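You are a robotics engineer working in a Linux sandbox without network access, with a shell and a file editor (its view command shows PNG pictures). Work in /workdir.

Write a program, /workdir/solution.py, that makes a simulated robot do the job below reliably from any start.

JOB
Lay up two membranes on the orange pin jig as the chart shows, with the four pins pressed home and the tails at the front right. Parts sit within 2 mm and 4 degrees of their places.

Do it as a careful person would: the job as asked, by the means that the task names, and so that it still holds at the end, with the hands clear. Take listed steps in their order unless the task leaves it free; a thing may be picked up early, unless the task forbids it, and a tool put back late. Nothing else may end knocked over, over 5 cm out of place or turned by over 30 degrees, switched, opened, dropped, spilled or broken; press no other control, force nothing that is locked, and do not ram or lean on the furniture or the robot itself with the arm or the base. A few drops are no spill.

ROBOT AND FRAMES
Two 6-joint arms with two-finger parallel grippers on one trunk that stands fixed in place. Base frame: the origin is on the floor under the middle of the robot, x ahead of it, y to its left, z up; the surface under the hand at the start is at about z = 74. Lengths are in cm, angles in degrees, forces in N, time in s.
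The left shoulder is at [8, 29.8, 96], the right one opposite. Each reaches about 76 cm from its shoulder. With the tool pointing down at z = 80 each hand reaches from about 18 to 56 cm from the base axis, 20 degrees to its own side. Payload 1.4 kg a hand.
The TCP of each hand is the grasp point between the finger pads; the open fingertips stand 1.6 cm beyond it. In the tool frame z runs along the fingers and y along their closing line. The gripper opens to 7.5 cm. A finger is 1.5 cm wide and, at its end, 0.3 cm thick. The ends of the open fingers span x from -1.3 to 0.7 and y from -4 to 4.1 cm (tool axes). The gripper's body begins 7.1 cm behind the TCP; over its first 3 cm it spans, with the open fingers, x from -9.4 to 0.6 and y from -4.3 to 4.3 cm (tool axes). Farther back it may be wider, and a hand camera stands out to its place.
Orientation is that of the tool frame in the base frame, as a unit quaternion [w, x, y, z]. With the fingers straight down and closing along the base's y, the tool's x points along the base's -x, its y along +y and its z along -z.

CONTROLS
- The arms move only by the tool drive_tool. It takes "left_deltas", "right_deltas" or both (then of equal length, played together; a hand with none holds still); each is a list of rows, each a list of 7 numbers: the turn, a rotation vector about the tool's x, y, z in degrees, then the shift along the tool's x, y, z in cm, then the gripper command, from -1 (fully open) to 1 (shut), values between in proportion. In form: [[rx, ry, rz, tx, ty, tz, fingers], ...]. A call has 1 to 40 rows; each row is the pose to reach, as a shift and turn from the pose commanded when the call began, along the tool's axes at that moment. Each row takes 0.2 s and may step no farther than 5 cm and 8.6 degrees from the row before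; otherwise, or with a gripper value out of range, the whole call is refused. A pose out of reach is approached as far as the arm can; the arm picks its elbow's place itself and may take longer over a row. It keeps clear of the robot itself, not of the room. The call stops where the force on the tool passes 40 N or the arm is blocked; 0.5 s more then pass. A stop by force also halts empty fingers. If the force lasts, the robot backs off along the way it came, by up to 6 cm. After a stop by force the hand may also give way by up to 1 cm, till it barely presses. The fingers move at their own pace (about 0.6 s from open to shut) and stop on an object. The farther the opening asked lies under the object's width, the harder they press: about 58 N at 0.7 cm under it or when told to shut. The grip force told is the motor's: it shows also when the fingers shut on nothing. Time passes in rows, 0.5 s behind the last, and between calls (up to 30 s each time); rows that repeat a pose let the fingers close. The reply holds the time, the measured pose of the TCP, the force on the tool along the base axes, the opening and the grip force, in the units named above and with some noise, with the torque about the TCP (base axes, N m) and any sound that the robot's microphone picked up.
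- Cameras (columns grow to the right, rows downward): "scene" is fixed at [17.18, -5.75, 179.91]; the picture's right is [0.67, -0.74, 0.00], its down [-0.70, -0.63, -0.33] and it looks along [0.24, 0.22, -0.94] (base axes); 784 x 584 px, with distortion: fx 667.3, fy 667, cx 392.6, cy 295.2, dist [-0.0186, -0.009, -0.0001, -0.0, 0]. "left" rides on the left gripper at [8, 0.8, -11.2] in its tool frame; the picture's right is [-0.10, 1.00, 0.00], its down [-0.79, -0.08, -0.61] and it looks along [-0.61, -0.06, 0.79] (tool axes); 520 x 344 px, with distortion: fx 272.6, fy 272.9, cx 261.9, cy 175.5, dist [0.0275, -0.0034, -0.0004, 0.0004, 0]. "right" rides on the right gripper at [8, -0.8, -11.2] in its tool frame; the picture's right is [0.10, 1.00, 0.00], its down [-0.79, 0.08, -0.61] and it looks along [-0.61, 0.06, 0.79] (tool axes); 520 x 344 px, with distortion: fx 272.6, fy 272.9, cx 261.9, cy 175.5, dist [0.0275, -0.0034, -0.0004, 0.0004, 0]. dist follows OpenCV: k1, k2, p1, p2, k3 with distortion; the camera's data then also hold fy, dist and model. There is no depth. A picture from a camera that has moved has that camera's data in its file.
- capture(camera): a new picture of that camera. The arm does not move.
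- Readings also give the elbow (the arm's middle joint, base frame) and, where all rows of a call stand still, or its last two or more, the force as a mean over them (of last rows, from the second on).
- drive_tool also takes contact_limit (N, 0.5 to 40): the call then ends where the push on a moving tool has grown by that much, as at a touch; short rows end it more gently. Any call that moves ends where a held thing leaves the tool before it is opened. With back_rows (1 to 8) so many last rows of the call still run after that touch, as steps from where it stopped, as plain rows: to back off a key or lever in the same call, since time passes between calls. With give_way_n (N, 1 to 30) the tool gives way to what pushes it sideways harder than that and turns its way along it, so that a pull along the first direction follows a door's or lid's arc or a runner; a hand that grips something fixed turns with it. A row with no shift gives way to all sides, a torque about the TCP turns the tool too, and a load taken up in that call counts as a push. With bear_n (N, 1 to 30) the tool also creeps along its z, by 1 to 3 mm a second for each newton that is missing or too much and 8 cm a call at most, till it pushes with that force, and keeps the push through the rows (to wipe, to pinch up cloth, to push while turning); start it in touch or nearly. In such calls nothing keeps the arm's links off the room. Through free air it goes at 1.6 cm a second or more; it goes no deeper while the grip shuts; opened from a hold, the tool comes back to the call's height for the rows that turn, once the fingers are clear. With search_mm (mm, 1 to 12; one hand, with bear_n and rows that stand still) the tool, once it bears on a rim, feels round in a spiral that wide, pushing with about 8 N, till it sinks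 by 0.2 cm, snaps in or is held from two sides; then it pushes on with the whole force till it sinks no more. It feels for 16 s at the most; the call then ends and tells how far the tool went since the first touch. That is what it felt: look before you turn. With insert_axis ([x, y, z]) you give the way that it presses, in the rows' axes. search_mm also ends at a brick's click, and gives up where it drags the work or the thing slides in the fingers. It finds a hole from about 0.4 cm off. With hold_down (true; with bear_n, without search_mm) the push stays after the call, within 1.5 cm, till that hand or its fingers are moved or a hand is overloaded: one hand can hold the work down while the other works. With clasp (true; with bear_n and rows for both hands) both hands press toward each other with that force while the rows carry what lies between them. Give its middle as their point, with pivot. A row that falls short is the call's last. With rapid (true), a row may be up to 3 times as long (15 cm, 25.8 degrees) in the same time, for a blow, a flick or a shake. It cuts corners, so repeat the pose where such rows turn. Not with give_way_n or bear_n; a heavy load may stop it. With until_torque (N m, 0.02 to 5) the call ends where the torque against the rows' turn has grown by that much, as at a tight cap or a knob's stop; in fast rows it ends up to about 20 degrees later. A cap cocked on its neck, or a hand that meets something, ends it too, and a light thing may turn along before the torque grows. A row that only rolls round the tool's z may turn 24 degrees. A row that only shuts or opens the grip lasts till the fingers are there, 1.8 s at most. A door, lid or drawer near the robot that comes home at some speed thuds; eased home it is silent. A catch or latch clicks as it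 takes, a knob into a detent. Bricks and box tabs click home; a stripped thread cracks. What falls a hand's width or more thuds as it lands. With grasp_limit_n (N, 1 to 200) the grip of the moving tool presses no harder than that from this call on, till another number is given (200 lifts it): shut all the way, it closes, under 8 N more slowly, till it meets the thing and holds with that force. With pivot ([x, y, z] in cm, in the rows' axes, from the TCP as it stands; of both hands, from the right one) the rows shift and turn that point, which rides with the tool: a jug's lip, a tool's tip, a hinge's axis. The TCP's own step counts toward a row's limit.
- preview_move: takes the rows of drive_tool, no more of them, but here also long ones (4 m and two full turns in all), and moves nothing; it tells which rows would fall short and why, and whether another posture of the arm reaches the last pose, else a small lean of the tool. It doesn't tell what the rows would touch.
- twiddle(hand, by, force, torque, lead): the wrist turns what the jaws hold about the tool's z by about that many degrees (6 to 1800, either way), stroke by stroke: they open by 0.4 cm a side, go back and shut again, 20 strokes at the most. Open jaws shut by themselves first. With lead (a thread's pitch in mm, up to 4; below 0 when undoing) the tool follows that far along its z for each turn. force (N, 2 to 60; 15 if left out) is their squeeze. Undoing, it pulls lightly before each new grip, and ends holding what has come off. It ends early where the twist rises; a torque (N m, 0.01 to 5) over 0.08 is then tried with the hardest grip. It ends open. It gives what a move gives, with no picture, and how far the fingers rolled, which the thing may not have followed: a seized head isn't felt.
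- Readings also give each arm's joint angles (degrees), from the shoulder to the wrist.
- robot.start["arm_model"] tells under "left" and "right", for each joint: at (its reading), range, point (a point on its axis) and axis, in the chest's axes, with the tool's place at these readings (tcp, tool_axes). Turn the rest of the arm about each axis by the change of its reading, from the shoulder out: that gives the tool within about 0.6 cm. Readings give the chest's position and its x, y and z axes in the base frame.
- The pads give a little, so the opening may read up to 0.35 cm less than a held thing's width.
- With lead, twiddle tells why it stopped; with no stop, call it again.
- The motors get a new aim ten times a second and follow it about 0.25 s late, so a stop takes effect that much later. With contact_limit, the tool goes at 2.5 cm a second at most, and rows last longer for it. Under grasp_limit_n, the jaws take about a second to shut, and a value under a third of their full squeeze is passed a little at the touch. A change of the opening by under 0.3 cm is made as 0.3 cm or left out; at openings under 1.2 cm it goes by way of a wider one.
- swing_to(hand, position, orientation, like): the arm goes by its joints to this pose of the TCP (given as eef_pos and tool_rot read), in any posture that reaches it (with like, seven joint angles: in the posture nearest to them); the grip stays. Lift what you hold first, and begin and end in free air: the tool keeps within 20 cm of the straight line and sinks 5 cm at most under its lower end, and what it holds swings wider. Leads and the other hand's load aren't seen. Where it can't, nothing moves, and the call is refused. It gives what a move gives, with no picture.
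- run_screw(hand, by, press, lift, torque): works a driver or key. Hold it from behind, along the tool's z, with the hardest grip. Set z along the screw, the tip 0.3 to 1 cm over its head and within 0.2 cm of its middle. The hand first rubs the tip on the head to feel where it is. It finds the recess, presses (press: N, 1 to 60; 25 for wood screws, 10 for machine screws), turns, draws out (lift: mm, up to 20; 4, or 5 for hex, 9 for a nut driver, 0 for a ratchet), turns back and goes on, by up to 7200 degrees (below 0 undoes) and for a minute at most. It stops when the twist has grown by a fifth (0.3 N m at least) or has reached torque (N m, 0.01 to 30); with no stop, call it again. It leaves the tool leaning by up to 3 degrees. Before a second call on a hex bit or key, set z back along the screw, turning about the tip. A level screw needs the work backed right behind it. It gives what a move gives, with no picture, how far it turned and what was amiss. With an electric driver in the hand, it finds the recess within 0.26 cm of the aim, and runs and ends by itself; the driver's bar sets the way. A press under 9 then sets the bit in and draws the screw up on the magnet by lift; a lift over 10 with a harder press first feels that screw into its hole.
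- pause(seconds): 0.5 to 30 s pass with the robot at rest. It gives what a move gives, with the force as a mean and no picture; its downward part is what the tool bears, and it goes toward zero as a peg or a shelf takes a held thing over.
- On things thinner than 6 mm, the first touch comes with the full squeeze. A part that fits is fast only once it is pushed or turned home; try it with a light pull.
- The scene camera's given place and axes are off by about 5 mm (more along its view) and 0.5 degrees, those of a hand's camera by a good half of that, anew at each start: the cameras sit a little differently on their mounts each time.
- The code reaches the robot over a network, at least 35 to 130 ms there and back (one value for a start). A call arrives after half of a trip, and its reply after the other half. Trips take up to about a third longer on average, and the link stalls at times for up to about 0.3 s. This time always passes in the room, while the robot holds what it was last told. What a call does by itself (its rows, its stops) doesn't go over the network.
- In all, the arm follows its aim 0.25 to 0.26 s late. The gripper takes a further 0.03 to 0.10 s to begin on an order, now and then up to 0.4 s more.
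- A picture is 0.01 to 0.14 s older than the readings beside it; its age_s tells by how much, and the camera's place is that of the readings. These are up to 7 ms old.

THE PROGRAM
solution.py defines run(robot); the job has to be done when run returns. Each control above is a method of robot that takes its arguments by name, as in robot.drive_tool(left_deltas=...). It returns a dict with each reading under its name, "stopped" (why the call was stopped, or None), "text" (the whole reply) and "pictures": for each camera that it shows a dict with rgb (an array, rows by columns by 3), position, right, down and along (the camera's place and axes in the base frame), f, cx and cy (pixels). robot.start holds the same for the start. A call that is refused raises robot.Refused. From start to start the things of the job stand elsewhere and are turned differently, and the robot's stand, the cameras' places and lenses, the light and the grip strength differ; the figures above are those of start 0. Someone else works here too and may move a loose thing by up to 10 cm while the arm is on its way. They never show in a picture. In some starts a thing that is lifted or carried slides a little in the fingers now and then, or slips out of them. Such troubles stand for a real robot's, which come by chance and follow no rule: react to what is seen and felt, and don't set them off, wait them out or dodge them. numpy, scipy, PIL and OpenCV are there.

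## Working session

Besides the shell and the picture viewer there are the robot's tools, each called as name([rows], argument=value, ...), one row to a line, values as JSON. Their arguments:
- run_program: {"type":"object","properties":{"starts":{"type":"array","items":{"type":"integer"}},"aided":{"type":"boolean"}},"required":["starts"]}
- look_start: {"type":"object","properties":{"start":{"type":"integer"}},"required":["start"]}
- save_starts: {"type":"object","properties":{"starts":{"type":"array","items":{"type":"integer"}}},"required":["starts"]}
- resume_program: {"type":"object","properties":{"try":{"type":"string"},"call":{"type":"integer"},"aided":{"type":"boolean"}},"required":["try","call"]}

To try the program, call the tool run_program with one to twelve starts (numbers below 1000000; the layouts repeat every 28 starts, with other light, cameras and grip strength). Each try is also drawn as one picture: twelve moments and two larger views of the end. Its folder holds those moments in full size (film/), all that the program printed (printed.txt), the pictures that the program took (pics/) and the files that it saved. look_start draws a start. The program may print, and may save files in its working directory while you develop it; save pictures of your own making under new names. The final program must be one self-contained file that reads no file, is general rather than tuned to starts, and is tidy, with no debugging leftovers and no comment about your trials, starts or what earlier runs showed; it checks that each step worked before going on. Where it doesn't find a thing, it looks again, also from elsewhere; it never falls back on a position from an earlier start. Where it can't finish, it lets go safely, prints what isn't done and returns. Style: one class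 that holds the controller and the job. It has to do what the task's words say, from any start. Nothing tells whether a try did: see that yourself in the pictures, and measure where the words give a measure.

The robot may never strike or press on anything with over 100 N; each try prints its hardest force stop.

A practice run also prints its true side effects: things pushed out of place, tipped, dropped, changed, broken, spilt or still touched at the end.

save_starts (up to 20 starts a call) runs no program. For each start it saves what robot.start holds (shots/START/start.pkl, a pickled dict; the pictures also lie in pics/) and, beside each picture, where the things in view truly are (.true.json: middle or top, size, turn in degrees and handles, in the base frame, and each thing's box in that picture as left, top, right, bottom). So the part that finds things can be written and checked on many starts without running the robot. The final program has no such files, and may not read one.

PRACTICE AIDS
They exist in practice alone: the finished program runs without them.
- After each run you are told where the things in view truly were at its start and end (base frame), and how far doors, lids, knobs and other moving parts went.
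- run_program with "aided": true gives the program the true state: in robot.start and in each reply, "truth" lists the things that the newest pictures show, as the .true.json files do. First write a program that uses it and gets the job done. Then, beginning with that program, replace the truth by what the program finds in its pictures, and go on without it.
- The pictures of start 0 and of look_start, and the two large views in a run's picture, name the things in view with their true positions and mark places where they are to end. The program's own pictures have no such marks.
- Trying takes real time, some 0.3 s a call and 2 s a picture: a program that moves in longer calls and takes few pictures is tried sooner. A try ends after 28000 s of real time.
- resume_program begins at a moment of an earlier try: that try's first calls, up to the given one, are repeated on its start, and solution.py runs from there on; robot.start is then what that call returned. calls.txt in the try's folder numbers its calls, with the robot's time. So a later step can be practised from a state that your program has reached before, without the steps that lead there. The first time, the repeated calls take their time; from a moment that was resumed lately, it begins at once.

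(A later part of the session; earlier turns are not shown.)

```bash
cd /workdir; head -c 29000 p3_job.py
```

```text
# ---------------------------------------------------------------- the job

TRAVEL_Z, CARRY_Z = 81.9, 78.7          # the lowest point of an empty and of a loaded hand between places
BODY_X, BODY_Z = 16.7, 86.0             # the hands keep ahead of the trunk, or above it
FILM_SQUEEZE, PIN_SQUEEZE, FULL_SQUEEZE = 10, 25, 200
TOUCH, REST_PUSH, PIN_PUSH = 5, 18, 28
FILM_GAP, PIN_GAP, FALLEN_GAP = 7.0, 2.6, 2.0       # openings of the fingers round a film and a pin
FILM_PLAY, FILM_STOP = 1.4, 1.1         # jaws open so much wider than a film; if they miss it they stop so far in
LAG = 1.2                               # how far pushing fingertips trail the hand, whose wrist is soft
NUDGE = 4.3                             # how far the jig or a rest is pulled to bring it within reach
BUSHES = [shift(*half) @ shift(*hole) for half in HALVES[::-1] for hole in HOLES]
CLEAN_SPOTS = [shift(-1.2, y) for y in (1.3, -3, -6, 5)]            # on the jig, away from its marks and bushes
FOOT = shift(-1.5, 0, 0.4) @ turn(y=90)                             # of a fallen pin, with z toward its point
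SURE_FITS = {"jig": 0.75, "block": 0.88}                            # asked of them far from where they were
TRIES = 12
LEANS = sorted((abs(roll) / 3 + 2 * abs(pitch), roll, pitch)        # of a film over its pins: cost, roll, pitch
               for roll in (0, 5, -5, 10, -10, 15, -15) for pitch in (0, 3, -3))
FILM_GRIPS = sorted((abs(x) / 3 + (depth < 0.8) + abs(pitch) / 10 + abs(roll) / 2, x, depth, heading, pitch, roll)
                    for x in (0, -2.5, 2.5, -5, 5) for depth in (0.55, 0.85) for heading in (0, 180)
                    for pitch in (0, 10, 20, 28, -10, -20) for roll in (0, 5, -5, 10, -10))
END_GRIPS = sorted((2 * (x > 9) + 2 * ((x > 0) != (heading > 0)) + abs(pitch) / 20 + abs(roll) / 10 + (abs(x) < 8),
                    x, 0.7, heading, pitch, roll) for x in (-8.3, -7.7, 7.7, 8.3, 11, 12) for heading in (0, 180)
                   for pitch in (0, 15, 28, -15) for roll in (0, 7, -7, 15, -15))
LOOSE_GRIPS = sorted(FILM_GRIPS + [(cost + 4, x, *rest) for cost, x, *rest in END_GRIPS if cost < 2 and x < 9])
FILM_POINTS = np.array([(x, y, 0) for x in np.linspace(-9, 9, 13) for y in (-2.8, -1.9, 0, 1.9, 2.8)])


class MembraneJob:
    """Drives both arms by what their cameras see, sets the pins and lays up the films."""

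    def __init__(self, robot):
        self.robot, self.state = robot, robot.start
        chest = np.array(robot.start["chest position"], float)
        self.hands = [SimpleNamespace(name=name, side=side, arm=arm_geometry(robot.start["arm_model"][name], chest),
                                      error=np.eye(4), gauged=False, parked=False, width=OPEN, load=None, mounts=[],
                                      watched=None)
                      for name, side in (("left", 1), ("right", -1))]
        for hand in self.hands:
            hand.mount = inv(make_view(robot.start["pictures"][hand.name]).pose) @ self.reading(hand)
            hand.lens, hand.shoulder = self.see(hand, robot.start), shift(*hand.arm.base)
        self.parts = []
        self.front, self.wall = 30.0, 42.0      # between these x there is table, with nothing tall on it
        self.sockets = list(SOCKETS)    # those that may still hold a pin
        self.lost = None                # where a pin has left the hand
        self.sides = itertools.cycle(((-35, 35), (-60, 5), (-5, 60)))       # from which to look for it
        self.pins = []                  # the bushes whose pins are home
        self.laid = [0, 0]              # how many films lie on each half
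        self.seat = None                # the block's pose in the jig's frame, while it stands there

    # ------------------------------------------------------------ moving

    def reading(self, hand):
        w, x, y, z = self.state[hand.name + "_tool_rot"]
        return pose(Rotation.from_quat([x, y, z, w]).as_matrix(), self.state[hand.name + "_eef_pos"])

    def opening(self, hand):
        return self.state[hand.name + "_width"]

    def tool(self, hand):
        """Where the tool is: its reading, less the error that the camera has shown."""
        read = self.reading(hand)
        return pose(hand.error[:3, :3] @ read[:3, :3], read[:3, 3] + hand.error[:3, 3])

    @staticmethod
    def aim(hand, goal):
        """The reading at which the tool is at `goal`."""
        return pose(hand.error[:3, :3].T @ goal[:3, :3], goal[:3, 3] - hand.error[:3, 3])

    def slack(self, hand, goal, width):
        """Positive where the arm can take this pose, clear of the trunk; in degrees, roughly."""
        aim = self.aim(hand, goal)
        points = apply(aim, hand_points(width))
        gap = np.maximum(points[:, 0] - BODY_X, np.minimum(points[:, 2] - BODY_Z, points[:, 0] - 11)).min()
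        return min(joints_for(hand.arm, aim)[1], 10 * gap)

    def overhang(self, points):
        """How far each point lies beyond the free space in front of the chart."""
        return points[:, 0] - self.wall - 0.35 * (points[:, 2] - TABLE_Z)

    def strain(self, hand, goals, width):
        """The cost of working at these poses: none with room to spare, endless beyond the arm's limits."""
        slack = min(self.slack(hand, goal, width) for goal in goals)
        points = apply(goals[0], hand_points(width))
        clear = (self.overhang(points) < 0) | (points[:, 2] < TABLE_Z + 5)
        aside = self.known("jig") and abs(goals[0][1, 3] - self.known("jig")[0].frame[1, 3]) > 24
        return max(0, 13 - slack) ** 2 / 25 if slack > 1 and (aside or clear.all()) else np.inf

    def clearance(self, points, margin=0.0, but=None):
        """How high each point is above what lies under it.  Things count as wider by the margin."""
        solids = [(part.frame, box) for part in self.parts if part is not but for box in SOLIDS[part.kind]]
        solids += [(frame, SEATED_PIN) for frame in self.seated_pins()]
        frames, boxes = (np.array(column) for column in zip(*solids))
        x, y, z = ((points - frames[:, None, :3, 3]) @ frames[:, :3, :3]).T
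        x0, x1, y0, y1, top = boxes.T
        over = (x > x0 - margin) & (x < x1 + margin) & (y > y0 - margin) & (y < y1 + margin)
        return np.minimum(np.where(over, z - top, np.inf).min(1), points[:, 2] - TABLE_Z)

    def room(self, tool, width, margin, but=None):
        """How far each of the two fingers could sink from this pose."""
        return self.clearance(apply(tool, finger_points(width)), margin, but).reshape(-1, 2).min(0)

    def within_reach(self, hand, goal, spare=1):
        """The pose itself, or else the nearest one at its height that the arm can take."""
        out = goal[:2, 3] - hand.arm.base[:2]
        for step in sorted(np.arange(-30, 12, 0.75), key=abs):
            moved = shift(*(step * out / norm(out))) @ goal
            if self.slack(hand, moved, hand.width) > spare:
                return moved
        return goal

    def drive(self, hand, goal=None, width=None, step=3.5, wait=0, **options):
        """Move in a straight line; then `wait` rows stand still."""
        hand.width = hand.width if width is None else width
        hand.parked = False
        start = self.reading(hand)
        path = poses_between(hand.arm, start, start if goal is None else self.aim(hand, goal), step)
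        rows = [[*rotation_vector(move).tolist(), *move[:3, 3].tolist(), 1 - 2 * hand.width / OPEN]
                for move in inv(start) @ path[:22]]
        self.state = self.robot.drive_tool(**{hand.name + "_deltas": rows + rows[-1:] * wait}, **options)
        if hand.load and not self.holds(hand, hand.load.kind):
            self.note("slipped", hand.load.kind, self.opening(hand), self.tool(hand)[:3, 3])
            self.unload(hand)
        elif len(path) > len(rows) and not self.state["stopped"] and "out of reach" not in self.state["text"]:
            self.drive(hand, goal, step=step, wait=wait, **options)

    def press(self, hand, force, goal=None, **options):
        """Bear straight down with this force, standing still or on the way to `goal`."""
        downward = self.tool(hand)[:3, :3].T @ (0, 0, -1)
        self.drive(hand, goal, step=0.5, bear_n=force, insert_axis=downward.tolist(), **options)

    def shut_on_ground(self, hand, width, squeeze):
        """Shut the fingers with their tips sliding over what is under them."""
        self.press(hand, TOUCH, wait=6)
        self.press(hand, TOUCH, width=width, wait=6, grasp_limit_n=squeeze)

    def holds(self, hand, kind):
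        """Whether a part of this kind is between the shut fingers."""
        return any(abs(self.opening(hand) - width) < 0.5 for width in GRIP_WIDTHS[kind])

    def unload(self, hand):
        """Note that the load has left the hand, and where."""
        load, hand.load = hand.load, None
        last = self.tool(hand) @ load.frame
        if load.kind in LAYERS:
            self.add(load.kind, flattened(last, PLATE_Z), loose=True)
        elif load.kind == "block":
            self.add("block", flattened(last, (load.origin @ load.frame)[2, 3]))
        else:
            self.lost = shift(*last[:2, 3], PLATE_Z)

    def travel(self, hand, goal, width=None):
        """Go to a pose, above everything that lies on the table and in front of the chart."""
        for other in self.hands:
            if other is not hand and not other.parked and goal[1, 3] * hand.side < 40:
                self.park(other)
        start, load, hand.watched = self.tool(hand), hand.load, None
        outline, floor = hand_points(OPEN), TRAVEL_Z
        if load:
            underside = load.frame @ shift(z=(TABLE_Z - PLATE_Z) * (load.kind == "block"))
            outline = np.vstack([hand_points(hand.width), apply(underside, footprint(load.kind))])
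            floor, width = CARRY_Z, None

        def lift(poses, back):
            points = np.vstack([apply(tool, outline) for tool in poses])
            return shift(-back * max(0.0, self.overhang(points).max() + 1), 0, max(0.0, floor - points[:, 2].min()))

        way = [lift([end], False) @ end for end in (start, goal)]
        if distance(start, goal) > 12 or norm(rotation_vector(inv(start) @ goal)) > 25:
            ends = [self.within_reach(hand, lift([end], True) @ end) for end in way]
            ends = lift(poses_between(hand.arm, *ends, 4), True) @ ends
            tightest = min(poses_between(hand.arm, *ends, 4), key=lambda tool: self.slack(hand, tool, hand.width))
            detour = [self.within_reach(hand, tightest, 4)] * bool(self.slack(hand, tightest, hand.width) < 0)
            way[1:1] = [ends[0], *detour, ends[1]]
        for count, point in enumerate(way + [goal]):
            point = self.within_reach(hand, point)
            move = inv(self.tool(hand)) @ point
            if hand.load is load and (norm(move[:3, 3]) > 0.8 or norm(rotation_vector(move)) > 3):
                self.drive(hand, point, width if count else None)
        if width is not None and abs(self.opening(hand) - width) > 0.3:
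            self.drive(hand, width=width, wait=1)

    def rise(self, hand, height):
        self.drive(hand, shift(z=height) @ self.tool(hand), step=1.0)

    def let_go(self, hand, width):
        if hand.load:
            self.unload(hand)
        self.drive(hand, width=width, wait=2)
        self.rise(hand, 3)

    def put_down(self, hand):
        """Set the load down at its resting place; a pin's is given in the jig's frame, and found by touch."""
        def over(height):
            return shift(z=height) @ (self.part("jig").frame if is_pin else np.eye(4)) @ hand.load.origin

        is_pin = hand.load and hand.load.kind == "pin"
        if hand.load:
            self.rise(hand, 1)
        if hand.load:
            self.travel(hand, over(5))
        for height in (2, 0.7 if is_pin else 0.1):
            if hand.load:
                self.gauge(hand, self.see(hand))
                self.drive(hand, over(height), step=0.6, wait=1)
        if hand.load and is_pin:
            self.press(hand, TOUCH, wait=8)
            self.note("set down", (self.tool(hand) @ hand.load.frame)[:3, 3] if hand.load else 0, (self.tool(hand) @ hand.load.frame)[:3, 2] if hand.load else 0, self.state[hand.name + "_force"], self.state[hand.name + "_wrist_torque"])
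        if hand.load:
            lean = tilt_of(self.tool(hand) @ hand.load.frame)
            self.let_go(hand, min(OPEN, self.opening(hand) + 1.5))
            if is_pin and lean < 20:
                self.add("pin", self.lost, loose=True)
                self.lost = None

    def park(self, hand):
        if not hand.parked:
            self.travel(hand, shift(25, 45 * hand.side, 98) @ DOWN)
            hand.parked = True

    # ------------------------------------------------------------ looking

    def see(self, hand, reply=None):
        """A picture of a hand's camera.  The first few with open fingers show how it sits on its mount."""
        view = make_view((reply or self.robot.capture(camera=hand.name))["pictures"][hand.name])
        view.tool = hand.mount
        if len(hand.mounts) < 5 and not hand.load and self.opening(hand) > FILM_GAP - 0.2:
            mount = find_fingers(view, self.opening(hand))
            if mount is not None:
                hand.mounts.append(mount[:3, 3])
                view.tool = hand.mount = pose(mount[:3, :3], np.median(hand.mounts, axis=0))
        view.pose = self.tool(hand) @ inv(view.tool)
        hide_fingers(view, view.tool, self.opening(hand))
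        if hand.load and hand.load.kind in LAYERS:
            self.measure_load(hand.load, view)
        return view

    def measure_load(self, load, view):
        """See whether the held film has slid in the fingers, and hide it in the picture."""
        fits = []
        for tip, sink in ((0, 0), (0, -0.5), (5, 0), (-5, 0), (10, 0), (-10, 0), (17, 0), (-17, 0)):
            tipped = shift(z=1.1) @ turn(y=tip) @ shift(z=-1.1)
            fit = track(view, view.tool @ tipped @ load.frame @ shift(z=sink), MODELS[load.kind],
                        (2, 4, 1, 0.4, 0.15, 0.4), signed=False)
            if fit and fit.fit > 0.5:
                fit.score -= abs(tip) + 6 * abs(sink)
                fits.append(fit)
        fit = best_fit(fits)
        self.note("load", load.kind, *(("fit %.2f" % fit.fit, np.array(fit.share), (inv(view.tool @ load.frame) @ fit.frame)[:3, 3], rotation_vector(inv(view.tool @ load.frame) @ fit.frame)) if fit else ("not seen",)))
        if fit:
            load.frame = inv(view.tool) @ fit.frame
        hide(view, view.tool @ load.frame, MODELS[load.kind][:, :3])

    def add(self, kind, frame, loose=False):
        self.parts.append(SimpleNamespace(kind=kind, frame=frame, loose=loose, rest=None, moved=0, lag=0.7,
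                                          misses=0, tried=[], votes=1))
        return self.parts[-1]

    def forget(self, part):
        self.parts = [other for other in self.parts if other is not part]

    def known(self, *kinds):
        return [part for part in self.parts if part.kind in kinds]

    def rest_near(self, film):
        return next((rest for rest in self.known("rest") if distance(rest.frame, film.frame) < 21), None)

    def films_on(self, rest):
        return [film for film in self.known(*LAYERS) if film.rest is rest and not film.loose]

    def lacking(self, kind):
        """How many parts of this kind the job still needs and has not found."""
        if kind in LAYERS:
            held = sum(hand.load.kind == kind for hand in self.hands if hand.load)
            return sum(count <= LAYERS.index(kind) for count in self.laid) - len(self.known(kind)) - held
        return 1 - len(self.known(kind)) - (kind == "block" and self.seat is not None)

    def survey(self, view, middle, radius, spread=0):
        """Note the parts in a picture that have not been found yet."""
        for part in self.known("jig", "block", *LAYERS):
            hide(view, inv(view.pose) @ part.frame, footprint(part.kind, 1))
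        for kind in ("jig", "white", "green", "clear", "block"):
            height = REST_Z if kind in LAYERS else PLATE_Z
            while self.lacking(kind) > 0:
                fit = find(view, kind, level(*middle, height, 0), radius, np.arange(-180, 180, 4.0),
                           self.model_of(kind, np.array([0, 0, 100])), spread)
                self.note("survey", kind, fit and (round(fit.fit, 2), round(fit.shown, 2), (view.pose @ fit.frame)[:3, 3], yaw_of(view.pose @ fit.frame)))
                if not fit or (min(fit.fit, fit.shown) < 0.8 if kind == "block" else fit.fit < 0.62 or fit.shown < 0.5):
                    break
                self.add(kind, flattened(view.pose @ fit.frame, height), kind in LAYERS and bool(self.known("rest")))
                hide(view, fit.frame, footprint(kind))

    def look_around(self, *kinds):
        """Look with the scene camera, then with the hands, till the parts of these kinds are found."""
        for hand in self.hands:
            self.park(hand)
        self.survey(make_view(self.robot.capture(camera="scene")["pictures"]["scene"]), (46, 10), (30, 60))
        for x, y, side in [(x, y, side) for y in (8, 38) for side in (1, -1) for x in (26, 38)]:
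            if all(self.lacking(kind) <= 0 for kind in kinds):
                return
            hand = self.hands[side < 0]
            self.travel(hand, shift(x, side * y, 98) @ DOWN, OPEN)
            self.survey(self.see(hand), (x + 10, side * y), (22, 28), 4)
        lost = [kind for kind in kinds if self.lacking(kind) > 0]
        if lost:
            raise RuntimeError("could not find: " + ", ".join(lost))

    def part(self, kind):
        if not self.known(kind):
            self.look_around(kind)
        return self.known(kind)[0]

    def model_of(self, kind, eye):
        """The edges of a part as seen from `eye`; on the jig, laid films take the place of what they cover."""
        model = MODELS[kind]
        for height in (0, 0.6, 1.2) if kind == "jig" and self.seat is not None else ():
            sight = model[:, :3] + (eye - model[:, :3]) * height / eye[2]
            model = model[~covers("block", apply(inv(self.seat), sight).T, 0.5)]
        for index, (x, y) in enumerate(HALVES if kind == "jig" else ()):
            if self.laid[index]:
                covered = (abs(model[:, 1] - y) < 3.0) & (model[:, 0] - x > -9.1) & (model[:, 5] != OUTLINE)
                model = np.vstack([model[~covered], laid_edges(LAYERS[min(self.laid[index], 2) - 1], index)])
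        return model

    def hide_others(self, view, film):
        """Hide what a loose film could be taken for: the chart, its twin, and the edges that show through it."""
        camera, jig = inv(view.pose), self.part("jig").frame
        twins = [other.frame for other in self.known(film.kind) if other is not film]
        for index, count in enumerate(self.laid):
            if count > LAYERS.index(film.kind):
                twins.append(jig @ laid_pose(film.kind, index))
            elif film.kind == "clear":
                hide_edges(view, camera @ jig @ laid_pose("white", index), "white")
                hide_edges(view, camera @ jig, "jig")
        for frame in twins:
            hide(view, camera @ frame, footprint(film.kind))
        chart = list(itertools.product((1, 10, 25), (-22, -7, 7, 22), (0,)))
        hide(view, camera @ shift(self.wall, jig[1, 3], TABLE_Z), chart)

    def measure(self, hand, part, view=None, gauging=False):
        """Find a part with a hand's camera.

        The tilt and height of the jig or block, and when `gauging` of a film on its rest, show the arm's error."""
        view = view or self.see(hand)
        if part.kind in PINS:
            return self.measure_pin(hand, part, view)
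        yaws = np.arange(-44, 45, 4.0)
        if part.kind in LAYERS or (part.kind == "jig" and not self.pins):
            yaws = np.r_[yaws, yaws + 180]
        fit, model = None, self.model_of(part.kind, (inv(part.frame) @ view.pose)[:3, 3])
        steady, faint = hand.watched is part, part.loose and part.kind == "clear"
        guesses = [(part.frame, 0), (part.frame, 5)]
        if part.loose:
            self.gauge(hand, view, self.films_on(self.rest_near(part)))
            self.hide_others(view, part)
            guesses += [(part.frame, 10)]
            guesses += [(flattened(part.frame, PLATE_Z + 1) @ turn(x=lean), 9) for lean in (23, -23)]
        for near, spread in guesses:
            if not fit or fit.fit < (0.85 if near is part.frame else 0.7):
                fit = best_fit([fit, find(view, part.kind, near, (12, 12), yaws, model, spread, steady, not faint)])
        jump = inv(part.frame) @ view.pose @ fit.frame if fit else np.eye(4)
        astray = norm(jump[:2, 3]) > 3 or jump[0, 0] < 0
        if not fit or fit.fit < max(0.55, astray * SURE_FITS.get(part.kind, 0)) or fit.hit.sum() < 30:
            self.note("measure failed", hand.name, part.kind, fit and (fit.fit, fit.hit.sum()))
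            return False
        seen, tcp = view.pose @ fit.frame, self.tool(hand)[:3, 3]
        found = flattened(seen, REST_Z if part.kind in LAYERS else part.frame[2, 3])
        if part.kind in LAYERS and not gauging:
            correction = np.eye(4)
        elif tilt_of(seen) > 4 + 25 * (fit.fit - 0.6):
            self.note("measure failed by tilt", hand.name, part.kind, fit.fit, tilt_of(seen))
            return False
        elif not hand.gauged and distance(found, part.frame) < 5 and abs(yaw_of(inv(found) @ part.frame)) < 9:
            correction = part.frame @ inv(seen)
        else:
            correction = shift(*tcp) @ pose((found @ inv(seen))[:3, :3]) @ shift(*-tcp)
            correction[2, 3] += (found - correction @ seen)[2, 3]
        self.note("measure", hand.name, part.kind, "fit %.2f n %d" % (fit.fit, fit.hit.sum()), np.array(fit.share), "tilt %.1f" % tilt_of(seen), "d", apply(correction, tcp) - tcp, "moved", (inv(part.frame) @ correction @ seen)[:3, 3], "%.1f" % yaw_of(inv(part.frame) @ correction @ seen), "at", (correction @ seen)[:3, 3], "%.0f" % yaw_of(correction @ seen))
        hand.error = pose(correction[:3, :3] @ hand.error[:3, :3], hand.error[:3, 3] + apply(correction, tcp) - tcp)
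        hand.gauged, hand.watched, part.frame = True, part, correction @ seen
        view.pose = self.tool(hand) @ inv(view.tool)
        if part.rest:
            tilt, off = tilt_of(part.frame), distance(part.frame, part.rest.frame @ part.rib)
            fallen = tilt > 12 or abs(part.frame[2, 3] - REST_Z) > 1.2 + 0.35 * tilt
            askew = abs((inv(part.rest.frame) @ part.frame)[1, 0]) > 0.3
            part.loose = askew or (fallen and (fit.shown > 0.7 or off > 4)) or (part.loose and off > 1.8)
            if not part.loose:
                self.follow(part)
        if part.kind == "jig":
            self.wall = max(self.wall, part.frame[0, 3] + EXTENTS["jig"][2] + 2)
        return True

    def follow(self, film):
        """A film on its rest shows where the rest and the other films on it are."""
        rest = film.rest
        if (inv(rest.frame @ film.rib) @ film.frame)[0, 0] < 0:
            film.rib = film.rib @ turn(z=180)
        rest.frame = flattened(film.frame) @ inv(film.rib)
        for other in self.films_on(rest):
            other.frame = other.frame if other is film else rest.frame @ other.rib

    def shows(self, hand, tool, part):
        """Whether a hand's camera has enough of a part in its picture when the tool is at this pose."""
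        points = apply(hand.mount @ inv(tool) @ part.frame, MODELS[part.kind][:, :3])
        return in_sight(hand.lens, project(hand.lens, points)).sum() > 80

    def gauge(self, hand, view, films=()):
        """Learn the arm's error here from one of these films, the jig or the block, if the picture shows one."""
        for part in [*films, *self.known("jig", "block")]:
            if self.shows(hand, self.tool(hand), part) and self.measure(hand, part, view, True):
                return

    def view_of(self, hand, frame, aside, height):
        """A picture of a place from this height, with the camera turned aside by so much."""
        above = flattened(frame) @ turn(z=bearing(hand.arm, frame)) @ shift(-2)
        self.travel(hand, self.within_reach(hand, above @ grip_pose(0, height, aside, 10), 14), OPEN)
        return self.see(hand)

    def look_at(self, hand, part):
        """Measure a part from a good height and give the picture; forget the part if it is not there."""
        for aside, height in ((0, 12), (35, 15), (-35, 15)):
            view = self.view_of(hand, part.frame, aside, height)
            if self.measure(hand, part, view):
                return view
        self.forget(part)
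        if part.kind == "jig":
            hand.error, hand.gauged = np.eye(4), False
        return None

    def nearer_hand(self, frame):
        return min(self.hands, key=lambda hand: distance(frame, hand.shoulder))

    def approach(self, hand, part, grip, width):
        """Lower the empty hand to `grip` (a pose in the part's frame), or onto what the part lies on.

        Gives up where the part is not where the grip was planned for."""
        planned, gap, above = part.frame, np.inf, shift(z=7) @ part.frame @ grip
        if part.kind == "jig" and not self.shows(hand, above, part):
            inward = (part.frame - above)[:2, 3]
            self.travel(hand, shift(*(9 * inward / norm(inward)), 2) @ above, width)
            self.measure(hand, part)
        self.travel(hand, shift(z=7) @ part.frame @ grip, width)
        for count, height in enumerate((2.2, 0, 0, 0, 0)):
            blind = part.kind == "jig" and not self.shows(hand, self.tool(hand), part)
            if not (blind or self.measure(hand, part)):
                self.look_at(hand, part)
                return False
            moved, goal = inv(planned) @ part.frame, part.frame @ grip
            turned = norm(rotation_vector(moved)) > (25 if part.kind in PINS else 9 if part.loose else 12)
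            if turned or norm(moved[:2, 3]) > (2.5 if part.loose else 4.5) or self.slack(hand, goal, width) < -1:
                return False
            miss, last_gap = inv(goal) @ self.tool(hand), gap
            gap, aside = (self.tool(hand) - goal)[2, 3], distance(self.tool(hand), goal)
            blocked = count > 2 and gap > max(0.25, last_gap - 0.15)
            if (abs(gap) < 0.2 and aside < 0.2 and norm(rotation_vector(miss)) < 1.5) or blocked or count == 4:
                break
            self.drive(hand, shift(z=height) @ goal, step=1.5, wait=1, **({"contact_limit": 18} if part.loose else {}))
        self.note("approached", count, "%.2f %.2f" % (gap, aside), rotation_vector(miss), blocked, self.state[hand.name + "_force"])
        return aside < 0.5 and gap < 0.7

    # ------------------------------------------------------------ sliding things over the table

    def overlap(self, part, frame):
        """The area that a part at this pose, with a margin, shares with the other things that stand on the table."""
        corners = np.float32(apply(frame, footprint(part.kind, 0.7))[:, :2])
        return sum(cv2.intersectConvexConvex(corners, np.float32(apply(other.frame, footprint(other.kind))[:, :2]))[0]
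                   for other in self.known("jig", "block", "rest") if other is not part)

    def has_room(self, part, goal):
        """Whether a part can slide to a pose without running into anything or off the table."""
        before, after = (apply(frame, footprint(part.kind))[:, 0].max() for frame in (part.frame, goal))
        return goal[0, 3] > self.front + 4 and after < max(self.wall - 0.5, before) and all(
            self.overlap(part, part.frame + share * (goal - part.frame)) < self.overlap(part, part.frame) + 0.1
            for share in (0.25, 0.5, 0.75, 1))

    def berth(self, points):
        """How far these points stay from the rests and from the films, whose tails stand out over them."""
        return min(beyond(part.kind, apply(inv(part.frame), points).T).min()
                   for rest in self.known("rest") for part in [rest, *self.films_on(rest)])

    def plan_stroke(self, part, spots, way):
        """The hand and the pose at one of these spots of a part from which it best moves along `way`; or None."""
        choices = []
        for spot, heading, pitch in itertools.product(spots, range(0, 360, 45), (0, 15, 30)):
            grip = spot @ grip_pose(0, 0, heading, pitch)
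            rooms = [self.room(part.frame @ grip, 0, margin).min() for margin in (0.3, 0.7)]
            for hand in self.hands if rooms[0] > -0.35 else ():
                cost = max(self.strain(hand, [shift(*move, height) @ part.frame @ grip for height in (0, 3)], 0)
                           for move in ((0, 0), way))
                if np.isfinite(cost):
                    blind = sum(not self.shows(hand, shift(z=height) @ part.frame @ grip, part) for height in (0, 7))
                    aside = abs(w
```

```bash
cd /workdir; tail -c +29001 p3_job.py | head -c 29000
```

```text
rap(heading - bearing(hand.arm, part.frame @ spot)))
                    cost += blind + pitch / 15 + aside / 60 + hand.parked + (rooms[1] < -0.35)
                    cost += 3 * digging(part.frame @ grip, way)
                    choices.append((cost, hand, grip))
        cost, hand, grip = min(choices, key=lambda choice: choice[0], default=(np.inf, None, None))
        self.note("stroke", part.kind, hand and hand.name, hand and grip[:3, 3], way, "%.1f" % cost) if cost <= 7 else 0
        return (hand, grip) if cost <= 7 else None

    def stroke(self, part, spots, way, force=None):
        """Lower the shut fingertips to one of these spots of a part and move them along `way`.

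        With a `force` they bear down meanwhile.  False if no hand can get there and reach so far."""
        plan = self.plan_stroke(part, spots, way)
        if plan is None:
            return False
        hand, grip = plan
        if self.approach(hand, part, grip, 0):
            start = part.frame  # dev
            if force:
                self.press(hand, force, wait=5)
                self.press(hand, force, shift(*way) @ self.tool(hand))
            else:
                lift = 2 * digging(self.tool(hand), way)
                self.drive(hand, shift(*way, lift) @ part.frame @ grip, step=0.6, contact_limit=22)
            self.note("  force", self.state[hand.name + "_force"])
            hand.watched = None
            self.drive(hand, shift(*(-0.5 * way / norm(way)), 4) @ self.tool(hand), step=1.0)
            if not (self.shows(hand, self.tool(hand), part) and self.measure(hand, part)):
                self.look_at(hand, part)
            self.note("pull", (part.frame - start)[:3, 3], "%.1f" % yaw_of(inv(start) @ part.frame))
        return True

    def push_jig(self, goal):
        """Push the jig by its edges to a pose, each time with the stroke that brings it nearest."""
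        def cost(frame):
            gap = distance(frame, goal)
            return max(0, abs(yaw_of(inv(frame) @ goal)) - 3) + gap + 0.2 * gap ** 2

        # Each edge spot has its x toward the jig.
        spots = [turn(z=angle) @ shift(-depth, share * (width - 2.3)) for share in (-1, 0, 1)
                 for angle, depth, width in ((0, 13, 8.8), (90, 8.8, 13), (180, 13, 8.8), (270, 8.8, 13))]
        failures = [0] * len(spots)
        for _ in range(3 * TRIES):
            jig, strokes = self.part("jig"), []
            before = cost(jig.frame)
            self.note("haul", (goal - jig.frame)[:2, 3], "%.0f" % yaw_of(inv(jig.frame) @ goal))
            for index, spot in enumerate(spots):
                start, needed = jig.frame @ spot @ shift(-1.9), before - 1.5 * 3 ** failures[index]
                for angle, length in itertools.product((-25, 0, 25), (1, 2, 3, 5, 7, 10)):
                    way = length * (start @ turn(z=angle))[:2, 0]
                    frame, stroke = pushed_jig(jig.frame, spot, way), way * (1 + LAG / length) + 1.2 * start[:2, 0]
                    path = start[:3, 3] + np.outer(np.linspace(0, 1, 7), (*stroke, 0))
                    berth = min(self.berth(path), self.berth((frame @ BUSHES)[:, :3, 3]) + 1)
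                    after = cost(frame) + 10 * max(0, 3.5 - berth) ** 2
                    if after < needed and start[0, 3] < self.wall and self.has_room(jig, frame):
                        strokes.append((after, index, stroke))
            used = next((index for _, index, way in sorted(strokes, key=lambda stroke: stroke[0])
                         if self.stroke(jig, [spots[index] @ shift(-1.9, 0, -0.7)], way)), None)
            if used is None:
                return
            failures[used] += cost(jig.frame) > before - 1

    def move_block(self, goal):
        """Lift the block and set it down at `goal`, either way round."""
        grips = [(abs(x) / 3 + abs(pitch) / 15, grip_pose(x, -0.7, heading, pitch))
                 for x in (0, 3.5, -3.5) for heading in (0, 180) for pitch in (0, 15, 28, -15)]
        for _ in range(5):
            block = self.part("block")
            if distance(block.frame, goal) < 1.5:
                return
            cost, hand, grip, end = min(
                ((extra + hand.parked + self.strain(hand, [block.frame @ grip, end @ grip], OPEN)
                  + abs(yaw_of(inv(block.frame) @ end)) / 90, hand, grip, end)
                 for hand, (extra, grip), end in itertools.product(self.hands, grips, (goal, goal @ turn(z=180)))),
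                key=lambda choice: choice[0])
            self.note("block plan", hand.name, grip[:3, 3], cost)
            if np.isfinite(cost) and self.approach(hand, block, grip, OPEN):
                self.forget(block)
                hand.load = SimpleNamespace(kind="block", frame=inv(grip), origin=end @ grip)
                self.drive(hand, width=0, wait=3, grasp_limit_n=FULL_SQUEEZE)
                self.put_down(hand)
                self.look_at(hand, self.part("block"))
        raise RuntimeError("the pin block could not be moved")

    def turn_jig(self):
        """Turn the jig round till its tails' end lies to the right.  The block, which is in the way, rides on it."""
        (x, y), home = self.part("jig").frame[:2, 3], self.part("block").frame
        for film in self.known("green"):
            self.look_at(self.nearer_hand(film.frame), film)
        self.move_block(self.part("jig").frame @ level(HALVES[0][0], 0, PLATE_Z - TABLE_Z, 90))
        self.seat = inv(self.part("jig").frame) @ self.part("block").frame
        self.forget(self.part("block"))
        midway = np.clip(np.mean([rest.frame[1, 3] for rest in self.known("rest")]), y - 3, y + 3)
        room = level(min(self.wall - JIG_RADIUS - 1.5, self.front + JIG_RADIUS - 3), midway, PLATE_Z, JIG_YAW)
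        for ahead, aside in ((0, 0), (-3, 0), (0, 3), (0, -3), (0, 0)):
            if abs(yaw_of(inv(self.part("jig").frame) @ room)) > 10:
                self.push_jig(shift(ahead, aside) @ room)
        clear = apply(home, footprint("block"))[:, 0].max() + EXTENTS["jig"][2] + 3
        self.push_jig(level(np.clip(clear, x - 3, x), y, PLATE_Z, JIG_YAW))
        block = self.add("block", self.part("jig").frame @ self.seat)
        self.seat = None
        places = [shift(-back, aside) @ home for back in (0, 1, 2) for aside in (0, -1.5, 1.5, -3, 3)]
        self.move_block(min(places, key=lambda place: self.overlap(block, place) + distance(place, home)))
        if self.jig_is_turned():
            raise RuntimeError("the jig could not be turned round")

    def way_nearer(self, part, shoulder, length):
        """The pose nearest to a shoulder that a part can slide to over this length; None if none gains much."""
        goals = [shift(*(length * turn(z=angle)[:2, 0])) @ part.frame for angle in range(0, 360, 15)]
        return min((goal for goal in goals if length > 1.5 and self.has_room(part, goal)
                    and distance(goal, shoulder) < distance(part.frame, shoulder) - length / 3),
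                   key=lambda goal: distance(goal, shoulder), default=None)

    def ease(self, plan):
        """Slide a film that is hard to bring, its rest or the jig to a better place; False if nothing helps."""
        film, rest = plan.film, self.rest_near(plan.film)
        if film.loose and film.moved < 5:
            hard = film.moved < 3 and (plan.cost > 9 or film.misses > 1)
            if self.lift_out(film, rest) if rest and self.is_sunk(film, rest) else hard and self.slide_film(plan):
                return True
        shoulder = self.nearer_hand(film.frame).shoulder
        goal = self.way_nearer(rest, shoulder, NUDGE - rest.moved) if rest and self.films_on(rest) else None
        if plan.cost > 5 and distance(film.frame, shoulder) > 50 and goal is not None:
            self.note("ease", "rest", (goal - rest.frame)[:2, 3], plan.cost)
            guide = min(self.films_on(rest), key=lambda mate: distance(mate.frame, rest.frame))
            spots = [shift(inv(guide.frame)[0] @ rest.frame[:, 3], side * y, -1.3)
                     for side in (-1, 1) for y in (3.9, 4.5, 5.1)]
            start, way = rest.frame, (goal - rest.frame)[:2, 3]
            way *= 1 + rest.lag / norm(way)         # the fingertips trail the hand, whose wrist is soft
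            if self.stroke(guide, spots, way, REST_PUSH):
                gain = distance(start, rest.frame)
                rest.moved += max(0.5, gain)
                rest.lag = np.clip(norm(way) - gain - 0.4, 0.7, 2.3) if gain > 0.3 else rest.lag
                return True
        return plan.cost > 10 and self.nudge_jig(shoulder)

    def nudge_jig(self, shoulder):
        """Bring the jig a little nearer to a shoulder; False if that can't be done, or has been."""
        jig = self.part("jig")
        goal = self.way_nearer(jig, shoulder, NUDGE - jig.moved)
        if goal is not None:
            self.note("ease", "jig", (goal - jig.frame)[:2, 3])
            jig.moved = NUDGE
            self.push_jig(goal)
        return goal is not None

    def slide_film(self, plan):
        """Drag a film that lies badly to a place where the fingers get at it; False if there is none."""
        film, choices = plan.film, []
        start = self.settled(film, film.frame, 0.4)
        gaps = self.clearance(apply(start, FILM_POINTS), but=film)
        for angle, length in itertools.product(range(0, 360, 45), (3, 7)):
            way = length * turn(z=yaw_of(start) + angle)[:2, 0]
            path = [apply(shift(*(share * way)) @ start, FILM_POINTS) for share in (0.25, 0.5, 0.75, 1)]
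            blocked = [(self.clearance(points, but=film) < -0.3).sum() for points in path]
            buried = any(covers(other.kind, apply(inv(other.frame), path[-1]).T, 0.5).any()
                         for other in self.known(*LAYERS) if other is not film)
            if max(blocked) <= (gaps < -0.3).sum() and not (blocked[-1] or buried) and self.on_table(path[-1]):
                goal = self.settled(film, flattened(shift(*way) @ start), 3)
                cost = min(self.plan_film(hand, film, plan.index, goal).cost for hand in self.hands)
                reach = min(distance(goal, hand.shoulder) for hand in self.hands)
                choices.append((min(cost, 30) + length / 4 + reach / 3, cost, way))
        spots = sorted((shift(x, y, 0.3) for (x, y, _), gap in zip(FILM_POINTS, gaps) if gap < 0.7 and abs(y) < 2.5),
                       key=lambda spot: norm(spot[:2, 3]))
        for _, cost, way in sorted(choices, key=lambda choice: choice[0])[:3]:
            self.note("slide", way, cost, plan.cost, film.misses)
            if (cost < plan.cost - 1 or film.misses > 1 or np.isinf(plan.cost)) and any(
                    self.stroke(film, spots[first:first + 4], way, TOUCH) for first in range(0, len(spots), 4)):
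                film.moved, film.misses = film.moved + 1, 0
                return True
        return False

    def is_sunk(self, film, rest):
        """Whether a film lies between two ribs of a rest; level and high, it may lie on a rib and a neighbour."""
        place = inv(rest.frame) @ film.frame
        between = abs(place[1, 0]) < 0.2 and abs(place[0, 3]) < 6 and abs(abs(place[1, 3]) - RIB_PITCH / 2) < 2
        return between and (tilt_of(place) > 9 or place[2, 3] < -0.7 or not self.films_on(rest))

    def lift_out(self, film, rest):
        """Take a film that has fallen between the ribs of a rest by an end, and lay it on a free rib.

        From under a neighbour it comes out edge first, or the neighbour is moved.  False if neither can be done."""
        rest.frame = flattened(rest.frame, REST_Z)
        start = shift(z=TROUGH_Z - apply(film.frame, FILM_POINTS)[:, 2].min()) @ film.frame
        cover, path = self.cover(film, start), [shift(z=2.5) @ start]
        if cover:
            side = -np.sign((inv(start) @ cover.frame)[1, 3])
            tipped = flattened(start, TROUGH_Z + 1.2) @ turn(x=18 * side)
            path = [tipped, tipped @ shift(y=3 * side)]
        ribs = [rest.frame @ shift(y=y) for y in (-RIB_PITCH, 0, RIB_PITCH)]
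        ribs = [rib for rib in ribs
                if all(distance(rib, other.frame) > 4 for other in self.known(*LAYERS) if other is not film)]
        far = [rib for rib in ribs if distance(rib, start) > RIB_PITCH]
        film.moved += 1
        return self.lay_on_rib(film, END_GRIPS, [start] + path, ribs) or bool(
            cover and self.lay_on_rib(cover, FILM_GRIPS, [cover.frame, shift(z=2.5) @ cover.frame], far))

    def lay_on_rib(self, film, grips, path, ribs):
        """Bring a film from the first pose of a path, by way of the others, onto a rib; False if no hand can."""
        def plan_for(hand, rib):
            def onward(grip):
                return self.strain(hand, [frame @ grip for frame in path[1:] + [end]], FILM_GAP)

            end = rib @ turn(z=180 * (path[0][:2, 0] @ rib[:2, 0] < 0))
            return self.plan_grip(hand, film, path[0], grips, onward), end

        choices = [plan_for(hand, rib) for hand in self.hands for rib in ribs]
        plan, end = min(choices, key=lambda choice: choice[0].cost, default=(None, None))
        self.note("lift out", film.kind, len(path), plan and "%.1f" % plan.cost, getattr(plan, "text", ""), len(ribs))
        if plan is None or np.isinf(plan.cost):
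            return False
        hand = plan.hand
        self.take_film(plan)
        if hand.load:
            moved, hand.load.origin = shift(*(film.frame - path[0])[:3, 3]), end @ inv(hand.load.frame)
            for frame in path[1:]:
                if hand.load:
                    self.drive(hand, moved @ frame @ inv(hand.load.frame), step=0.7, wait=1)
            self.put_down(hand)
            self.look_at(hand, self.known(film.kind)[-1])
        return True

    def on_table(self, points):
        beside = abs(points[:, 1] - self.part("jig").frame[1, 3])
        return points[:, 0].min() > self.front - 3 and points[:, 0].max() < self.wall + 8 and beside.max() < 50

    def settled(self, film, frame, most):
        """This pose of a film, raised or lowered by at most so much till the film just touches what is under it."""
        return shift(z=-np.clip(self.clearance(apply(frame, FILM_POINTS), -0.3, film).min(), -most, most)) @ frame

    # ------------------------------------------------------------ pins

    def pins_in(self, view, middle, radius):
        """The likeliest standing and fallen pin within `radius` of `middle`, on the table or on the jig."""
        camera, jig = inv(view.pose), self.part("jig").frame
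        for part in self.known("block", "rest", *LAYERS):
            top = footprint(part.kind, 0.1 if part.kind == "block" else 0.8)
            hide(view, camera @ part.frame, np.vstack([top, top - (0, 0, part.frame[2, 3] - TABLE_Z)]), 1)
        ring = circle_edges(0, 0, 0.7, False, MARKS, 12)[:, :3]
        for frame in self.seated_pins():
            hide(view, camera @ frame, np.vstack([ring, ring + (0, 0, 2)]), 1)
        marks = SimpleNamespace(**{**vars(view), "hidden": 0 * view.hidden})
        for bush in BUSHES:
            hide(marks, camera @ jig @ bush, ring, 1)
        for half, (x0, x1, y0, y1) in itertools.product(HALVES, PATCHES):
            hide(marks, camera @ jig @ shift(*half), list(itertools.product((x0, x1), (y0, y1), (0,))), 1)
        x, y = np.meshgrid(*(centre + np.arange(-half, half, 0.15) for centre, half in zip(middle, radius)))
        x = np.clip(x, self.front - 2, self.wall + 1)
        on_jig = covers("jig", apply(inv(jig), np.dstack([x, y, 0 * x])).T).T
        return find_pins(view, np.dstack([x, y, np.where(on_jig, PLATE_Z, TABLE_Z)]), marks.hidden)

    def seated_pins(self):
        """Where pins stand out of the jig, or may stand out of the block."""
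        return ([jig.frame @ BUSHES[index] for jig in self.known("jig") for index in self.pins]
                + [block.frame @ shift(x) for block in self.known("block") for x in self.sockets])

    def measure_pin(self, hand, pin, view):
        """Follow a loose pin by the jig, and mend its place where the picture shows it well.

        A standing pin shows badly between the fingers.  The way a fallen one points is decided by vote."""
        jig = self.part("jig")
        place = inv(jig.frame) @ pin.frame
        self.gauge(hand, view)
        pin.frame = jig.frame @ place
        score, frame = self.pins_in(view, pin.frame[:2, 3], (1.2, 1.2))[pin.kind]
        self.note("measure " + pin.kind, "%.2f" % score, frame[:3, 3], "%.0f" % yaw_of(frame))
        agreement = (inv(pin.frame) @ frame)[0, 0]
        if pin.kind == "fallen" and score > 0.5 and abs(agreement) > 0.9:
            pin.votes += np.sign(agreement) * self.on_clean_spot(frame)
            if agreement < 0 <= pin.votes:
                frame = frame @ level((inv(frame) @ pin.frame)[0, 3], 0, 0, 180)
            pin.frame, pin.votes = frame, abs(pin.votes)
        elif pin.kind == "pin" and score > 0.3 and (self.tool(hand) - frame)[2, 3] > 4.2:
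            bush = min(jig.frame @ BUSHES, key=lambda bush: distance(bush, frame))
            pin.frame = shift(*bush[:2, 3], PLATE_Z - 0.3) if distance(bush, frame) < 0.45 else frame
        return True

    def on_clean_spot(self, frame):
        return any(distance(self.part("jig").frame @ spot, frame) < 2 for spot in CLEAN_SPOTS)

    def examine(self, place):
        """Look at a place from two sides; note a pin there, standing or fallen, if both pictures agree on one."""
        hand, looks, merits = self.nearer_hand(place), [], {}
        for aside in next(self.sides):
            view = self.view_of(hand, place, aside, 7)
            self.gauge(hand, view)
            looks.append({kind: (score, inv(self.part("jig").frame) @ frame)
                          for kind, (score, frame) in self.pins_in(view, place[:2, 3], (5, 5)).items()})
        for kind in looks[0]:
            scores, frames = zip(*(look[kind] for look in looks))
            crossing = abs((inv(frames[0]) @ frames[1])[1, 0])
            merits[kind] = np.mean(scores) - 0.15 * min(2, distance(*frames)) - 0.3 * crossing
        kind = max(merits, key=merits.get)
        _, frame = max((look[kind] for look in looks), key=lambda entry: entry[0])
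        frame = self.part("jig").frame @ frame
        self.note("examine", kind, np.array(list(merits.values())), frame[:3, 3], "%.0f" % yaw_of(frame))
        return merits[kind] > 0.23 and bool(self.add(kind, frame, loose=True))

    def look_for_pin(self):
        """Search for a pin where it left the hand, then all over the table; if it isn't seen, try the block again."""
        lost, self.lost = self.lost, None
        if lost is not None:
            block = self.part("block").frame
            near = [x for x in SOCKETS if x not in self.sockets and distance(block @ shift(x), lost) < 2]
            self.sockets += near
            if self.examine(lost) or near or self.examine(lost):
                return
        centre = self.part("jig").frame[:2, 3]
        for aside, ahead in itertools.product((0,) if self.sockets else (0, -16, 16, -32, 32), (-20, -9, 0)):
            place = shift(*centre + (ahead, aside), TABLE_Z)
            hand = self.nearer_hand(place)
            self.travel(hand, self.within_reach(hand, place @ grip_pose(0, 13, 0), 10), PIN_GAP)
            view = self.see(hand)
            self.gauge(hand, view)
            for _ in range(2):
                found = self.pins_in(view, place[:2, 3] + (5, 0), (18, 18))
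                score, frame = max(found.values(), key=lambda entry: entry[0])
                self.note("stray", frame[:3, 3], "%.2f" % score)
                if score > 0.4 and self.examine(frame):
                    return
                hide(view, inv(view.pose) @ frame, footprint("pin", 2.5))
        self.sockets = self.sockets or list(SOCKETS)

    def low_strain(self, hand, tool, pin):
        """The cost of a pose at a fallen pin, with the fingertips on the ground and the hand leaning far over."""
        cost = self.strain(hand, [tool, shift(z=4) @ tool], PIN_GAP)
        for margin, penalty in ((0, np.inf), (0.15, 5), (0.3, 3), (0.6, 2)):
            if np.isfinite(cost) and (self.room(tool, FALLEN_GAP, margin, pin).min() < -0.2
                                      or self.clearance(apply(tool, body_points()), 0.7 + 3 * margin, pin).min() < 0.1):
                return cost + penalty
        return cost

    def plan_fallen(self, pin):
        """How to take a fallen pin: cost, hand, grip, and the tool's pose at which to let it go.

        With the hand leaning far back, and then far forward, the pin is stood on its foot.  For that
        it is first laid on a clean spot, where its point shows well, and turned to suit."""
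        def grip(x, heading, pitch):
            tool = grip_pose(x, 0, heading, pitch)
            return shift(z=dip(tool)) @ tool

        tipping, plans = grip(-0.2, 0, -33), []
        places = [self.part("jig").frame @ spot @ turn(z=yaw) for spot in CLEAN_SPOTS for yaw in range(0, 360, 15)]
        if self.on_clean_spot(pin.frame):
            for hand, end in itertools.product(self.hands, places @ turn(y=5) @ inv(FOOT) @ tipping):
                cost = self.low_strain(hand, pin.frame @ tipping, pin) + self.low_strain(hand, end, pin)
                plans.append((cost + distance(end, pin.frame) / 10, hand, tipping, end))
        costs = [min(self.low_strain(hand, place @ tipping, pin) for hand in self.hands) for place in places]
        for hand, x, heading, pitch in itertools.product(self.hands, (0, -0.8, 0.7), (0, 180), (0, 15, 30, -15)):
            plain = grip(x, heading, pitch)
            cost, y = min((self.low_strain(hand, pin.frame @ shift(y=y) @ plain, pin) + 2 * y * y, y)
                          for y in (0, 0.3, -0.3, 0.6, -0.6, 0.9, -0.9))
            cost += 6 + abs(x) + abs(pitch) / 15
            plans += [(cost + costs[index] + self.strain(hand, [places[index] @ plain], PIN_GAP), hand,
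                       shift(y=y) @ plain, places[index] @ plain) for index in np.argsort(costs)[:30]]
        return min(plans, key=lambda plan: plan[0])

    def move_fallen(self, pin):
        """Stand a fallen pin up, or bring it a step nearer to that."""
        cost, hand, grip, end = self.plan_fallen(pin)
        self.note("lying", hand.name, "%.1f" % cost, grip[:3, 3], "tilt %.0f" % tilt_of(grip @ DOWN), end[:3, 3], "%.0f" % tilt_of(end @ DOWN))
        end = inv(self.part("jig").frame) @ end
        if np.isfinite(cost) and self.approach(hand, pin, shift(z=0.35) @ grip, FALLEN_GAP):
            self.shut_on_ground(hand, 0, PIN_SQUEEZE)
            self.forget(pin)
            self.note("gripped", self.opening(hand), (inv(pin.frame @ grip) @ self.tool(hand))[:3, 3], rotation_vector(inv(pin.frame @ grip) @ self.tool(hand)), "up %.2f" % (self.tool(hand) - pin.frame @ grip)[2, 3], self.state[hand.name + "_wrist_torque"])
            hand.load = SimpleNamespace(kind="pin", frame=inv(grip) @ FOOT, origin=end)
            self.put_down(hand)

    def pin_heading(self, hand, place, pitch, part=None):
        """The cost of the best way to face an upright pin at `place` (of a part, if given), and its heading there."""
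        choices = []
        for aside in range(-105, 106, 15):
            heading = bearing(hand.arm, place) + aside
            goals = [place @ grip_pose(0, height, heading, pitch) for height in (0.5, 3.5)]
            cost = abs(aside) / 90 + self.strain(hand, goals, PIN_GAP)
            if part and part.kind == "block":
                cost += abs(np.cos(np.radians(heading)))
            elif part:
                cost += 10 * (self.room(goals[0], PIN_GAP, 0.3, part).min() < 0)
            choices.append((cost, heading))
        return min(choices)

    def plan_pin(self, bush):
        """The easiest way to bring a pin to a bush; one that stands loose comes before those in the block."""
        sources = [(pin, 0, shift(z=PIN_DEPTH)) for pin in self.known("pin")]
        plans, sources = [], sources or [(self.part("block"), x, shift(x)) for x in self.sockets]
        for hand, pitch in itertools.product(self.hands, (0, 10, 20, 28, 35)):
            cost = self.pin_heading(hand, self.part("jig").frame @ bush, pitch)[0] + abs(pitch - 10) / 10
            for part, socket, waist in sources if np.isfinite(cost) else ():
                extra, heading = self.pin_heading(hand, part.frame @ waist, pitch, part)
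                plans.append(SimpleNamespace(cost=cost + extra - 0.5 * (not hand.parked), hand=hand, pitch=pitch,
                                             part=part, socket=socket, grip=waist @ grip_pose(0, 0.5, heading, pitch)))
        return min((plan for plan in plans if np.isfinite(plan.cost)), key=lambda plan: plan.cost, default=None)

    def take_pin(self, plan):
        """Grip a standing pin and lift it."""
        hand, part = plan.hand, plan.part
        if not self.approach(hand, part, plan.grip, PIN_GAP):
            return
        self.drive(hand, width=0, wait=3, grasp_limit_n=FULL_SQUEEZE)
        if part.kind == "block":
            self.sockets.remove(plan.socket)
            self.measure(hand, part)
        else:
            self.forget(part)
        if not self.holds(hand, "pin"):
            self.note("empty", self.opening(hand))
            self.lost = part.frame if part.kind == "pin" else None
            self.let_go(hand, PIN_GAP)
            return
        foot = part.frame @ shift(plan.socket, 0, -PIN_DEPTH * (part.kind == "block"))
        held = inv(self.tool(hand)) @ foot
        self.note("pin", held[:3, 3], held[:3, 2], self.opening(hand))
        held = shift(held[0, 3], 0, held[2, 3]) @ turn(y=np.degrees(np.arctan2(held[0, 2], held[2, 2])))
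        spot = CLEAN_SPOTS[0] @ turn(z=self.pin_heading(hand, self.part("jig").frame @ CLEAN_SPOTS[0], plan.pitch)[1])
        hand.load = SimpleNamespace(kind="pin", frame=held, origin=spot @ inv(held))
        self.rise(hand, 2.5)

    def press_pin(self, hand, bush, pitch):
        """Feel the held pin into a bush and press it till it snaps home."""
        jig, pin = self.part("jig"), hand.load
        heading = self.pin_heading(hand, jig.frame @ bush, pitch)[1]
        spots = np.array(list(itertools.product(np.linspace(-0.5, 0.5, 21), repeat=2)))
        doubt = spots @ turn(z=heading)[:2, :2] / (0.22, 0.13)      # the jaws centre the pin in one direction only
        chances = 1 / (1 + (doubt ** 2).sum(1)) ** 2

        def over(spot, height):
            return jig.frame @ bush @ level(*spot, height, heading) @ inv(pin.frame)

        def touches():
            return self.state[hand.name + "_force"][2] > 20

        def look():
            if not (hand.load and self.measure(hand, jig)):
                return None
            place = (inv(jig.frame @ bush) @ self.tool(hand) @ pin.frame)[:3, 3]
            if place[2] > 0.15 and touches():       # the pin has slid out of the fingers a little
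                pin.frame, place[2] = pin.frame @ shift(z=-place[2]), 0
            return place

        self.travel(hand, over((0, 0), CARRY_Z - PLATE_Z))
        foot = look()
        if foot is None or norm(foot[:2]) > 3:
            return False
        for attempt in range(2 * TRIES):
            spot = spots[chances.argmax()]
            for height in (1.3, 0.5, 0.3, 0.25, 0.2, 0.2)[attempt > 0:]:
                if foot is None or foot[2] < -0.15 or (0.08 < foot[2] < 0.5 and norm(foot[:2] - spot) < 0.1):
                    break
                self.drive(hand, over(spot, height), step=1.5, wait=1)
                foot = look()
            self.note("over bush", spot, foot)
            for _ in range(2):
                if foot is not None and foot[2] > -0.15 and not touches():
                    self.drive(hand, over(spot, -0.35), step=0.3, wait=1)
                    foot = look()
                    self.note("pecked", foot, self.state[hand.name + "_force"])
            if foot is None:
                return False
            if foot[2] < -0.15 or attempt % 4 == 3:
                self.press(hand, PIN_PUSH, wait=9, search_mm=4 if foot[2] < -0.15 else 7)
                snapped = "snap" in self.state["text"]
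                foot = look()
                self.note("pressed", snapped, foot)
                if foot is None or snapped or foot[2] < 0.15 - PIN_DEPTH:
                    return snapped
            chances *= 1 - 0.9 * np.exp(-((spots - foot[:2]) ** 2).sum(1) / 0.13 ** 2)
            self.rise(hand, 1.2 - foot[2])
            foot = look()
        return False

    def bring_pin(self, index):
        """Take a standing pin to a bush; True if it is home there."""
        plan = self.plan_pin(BUSHES[index])
        if plan is None:
            if not self.nudge_jig(self.nearer_hand(self.part("jig").frame @ BUSHES[index]).shoulder):
                raise RuntimeError("a pin is out of reach")
            return False
        hand = plan.hand
        self.note("pin plan", index, plan.part.kind, 
```

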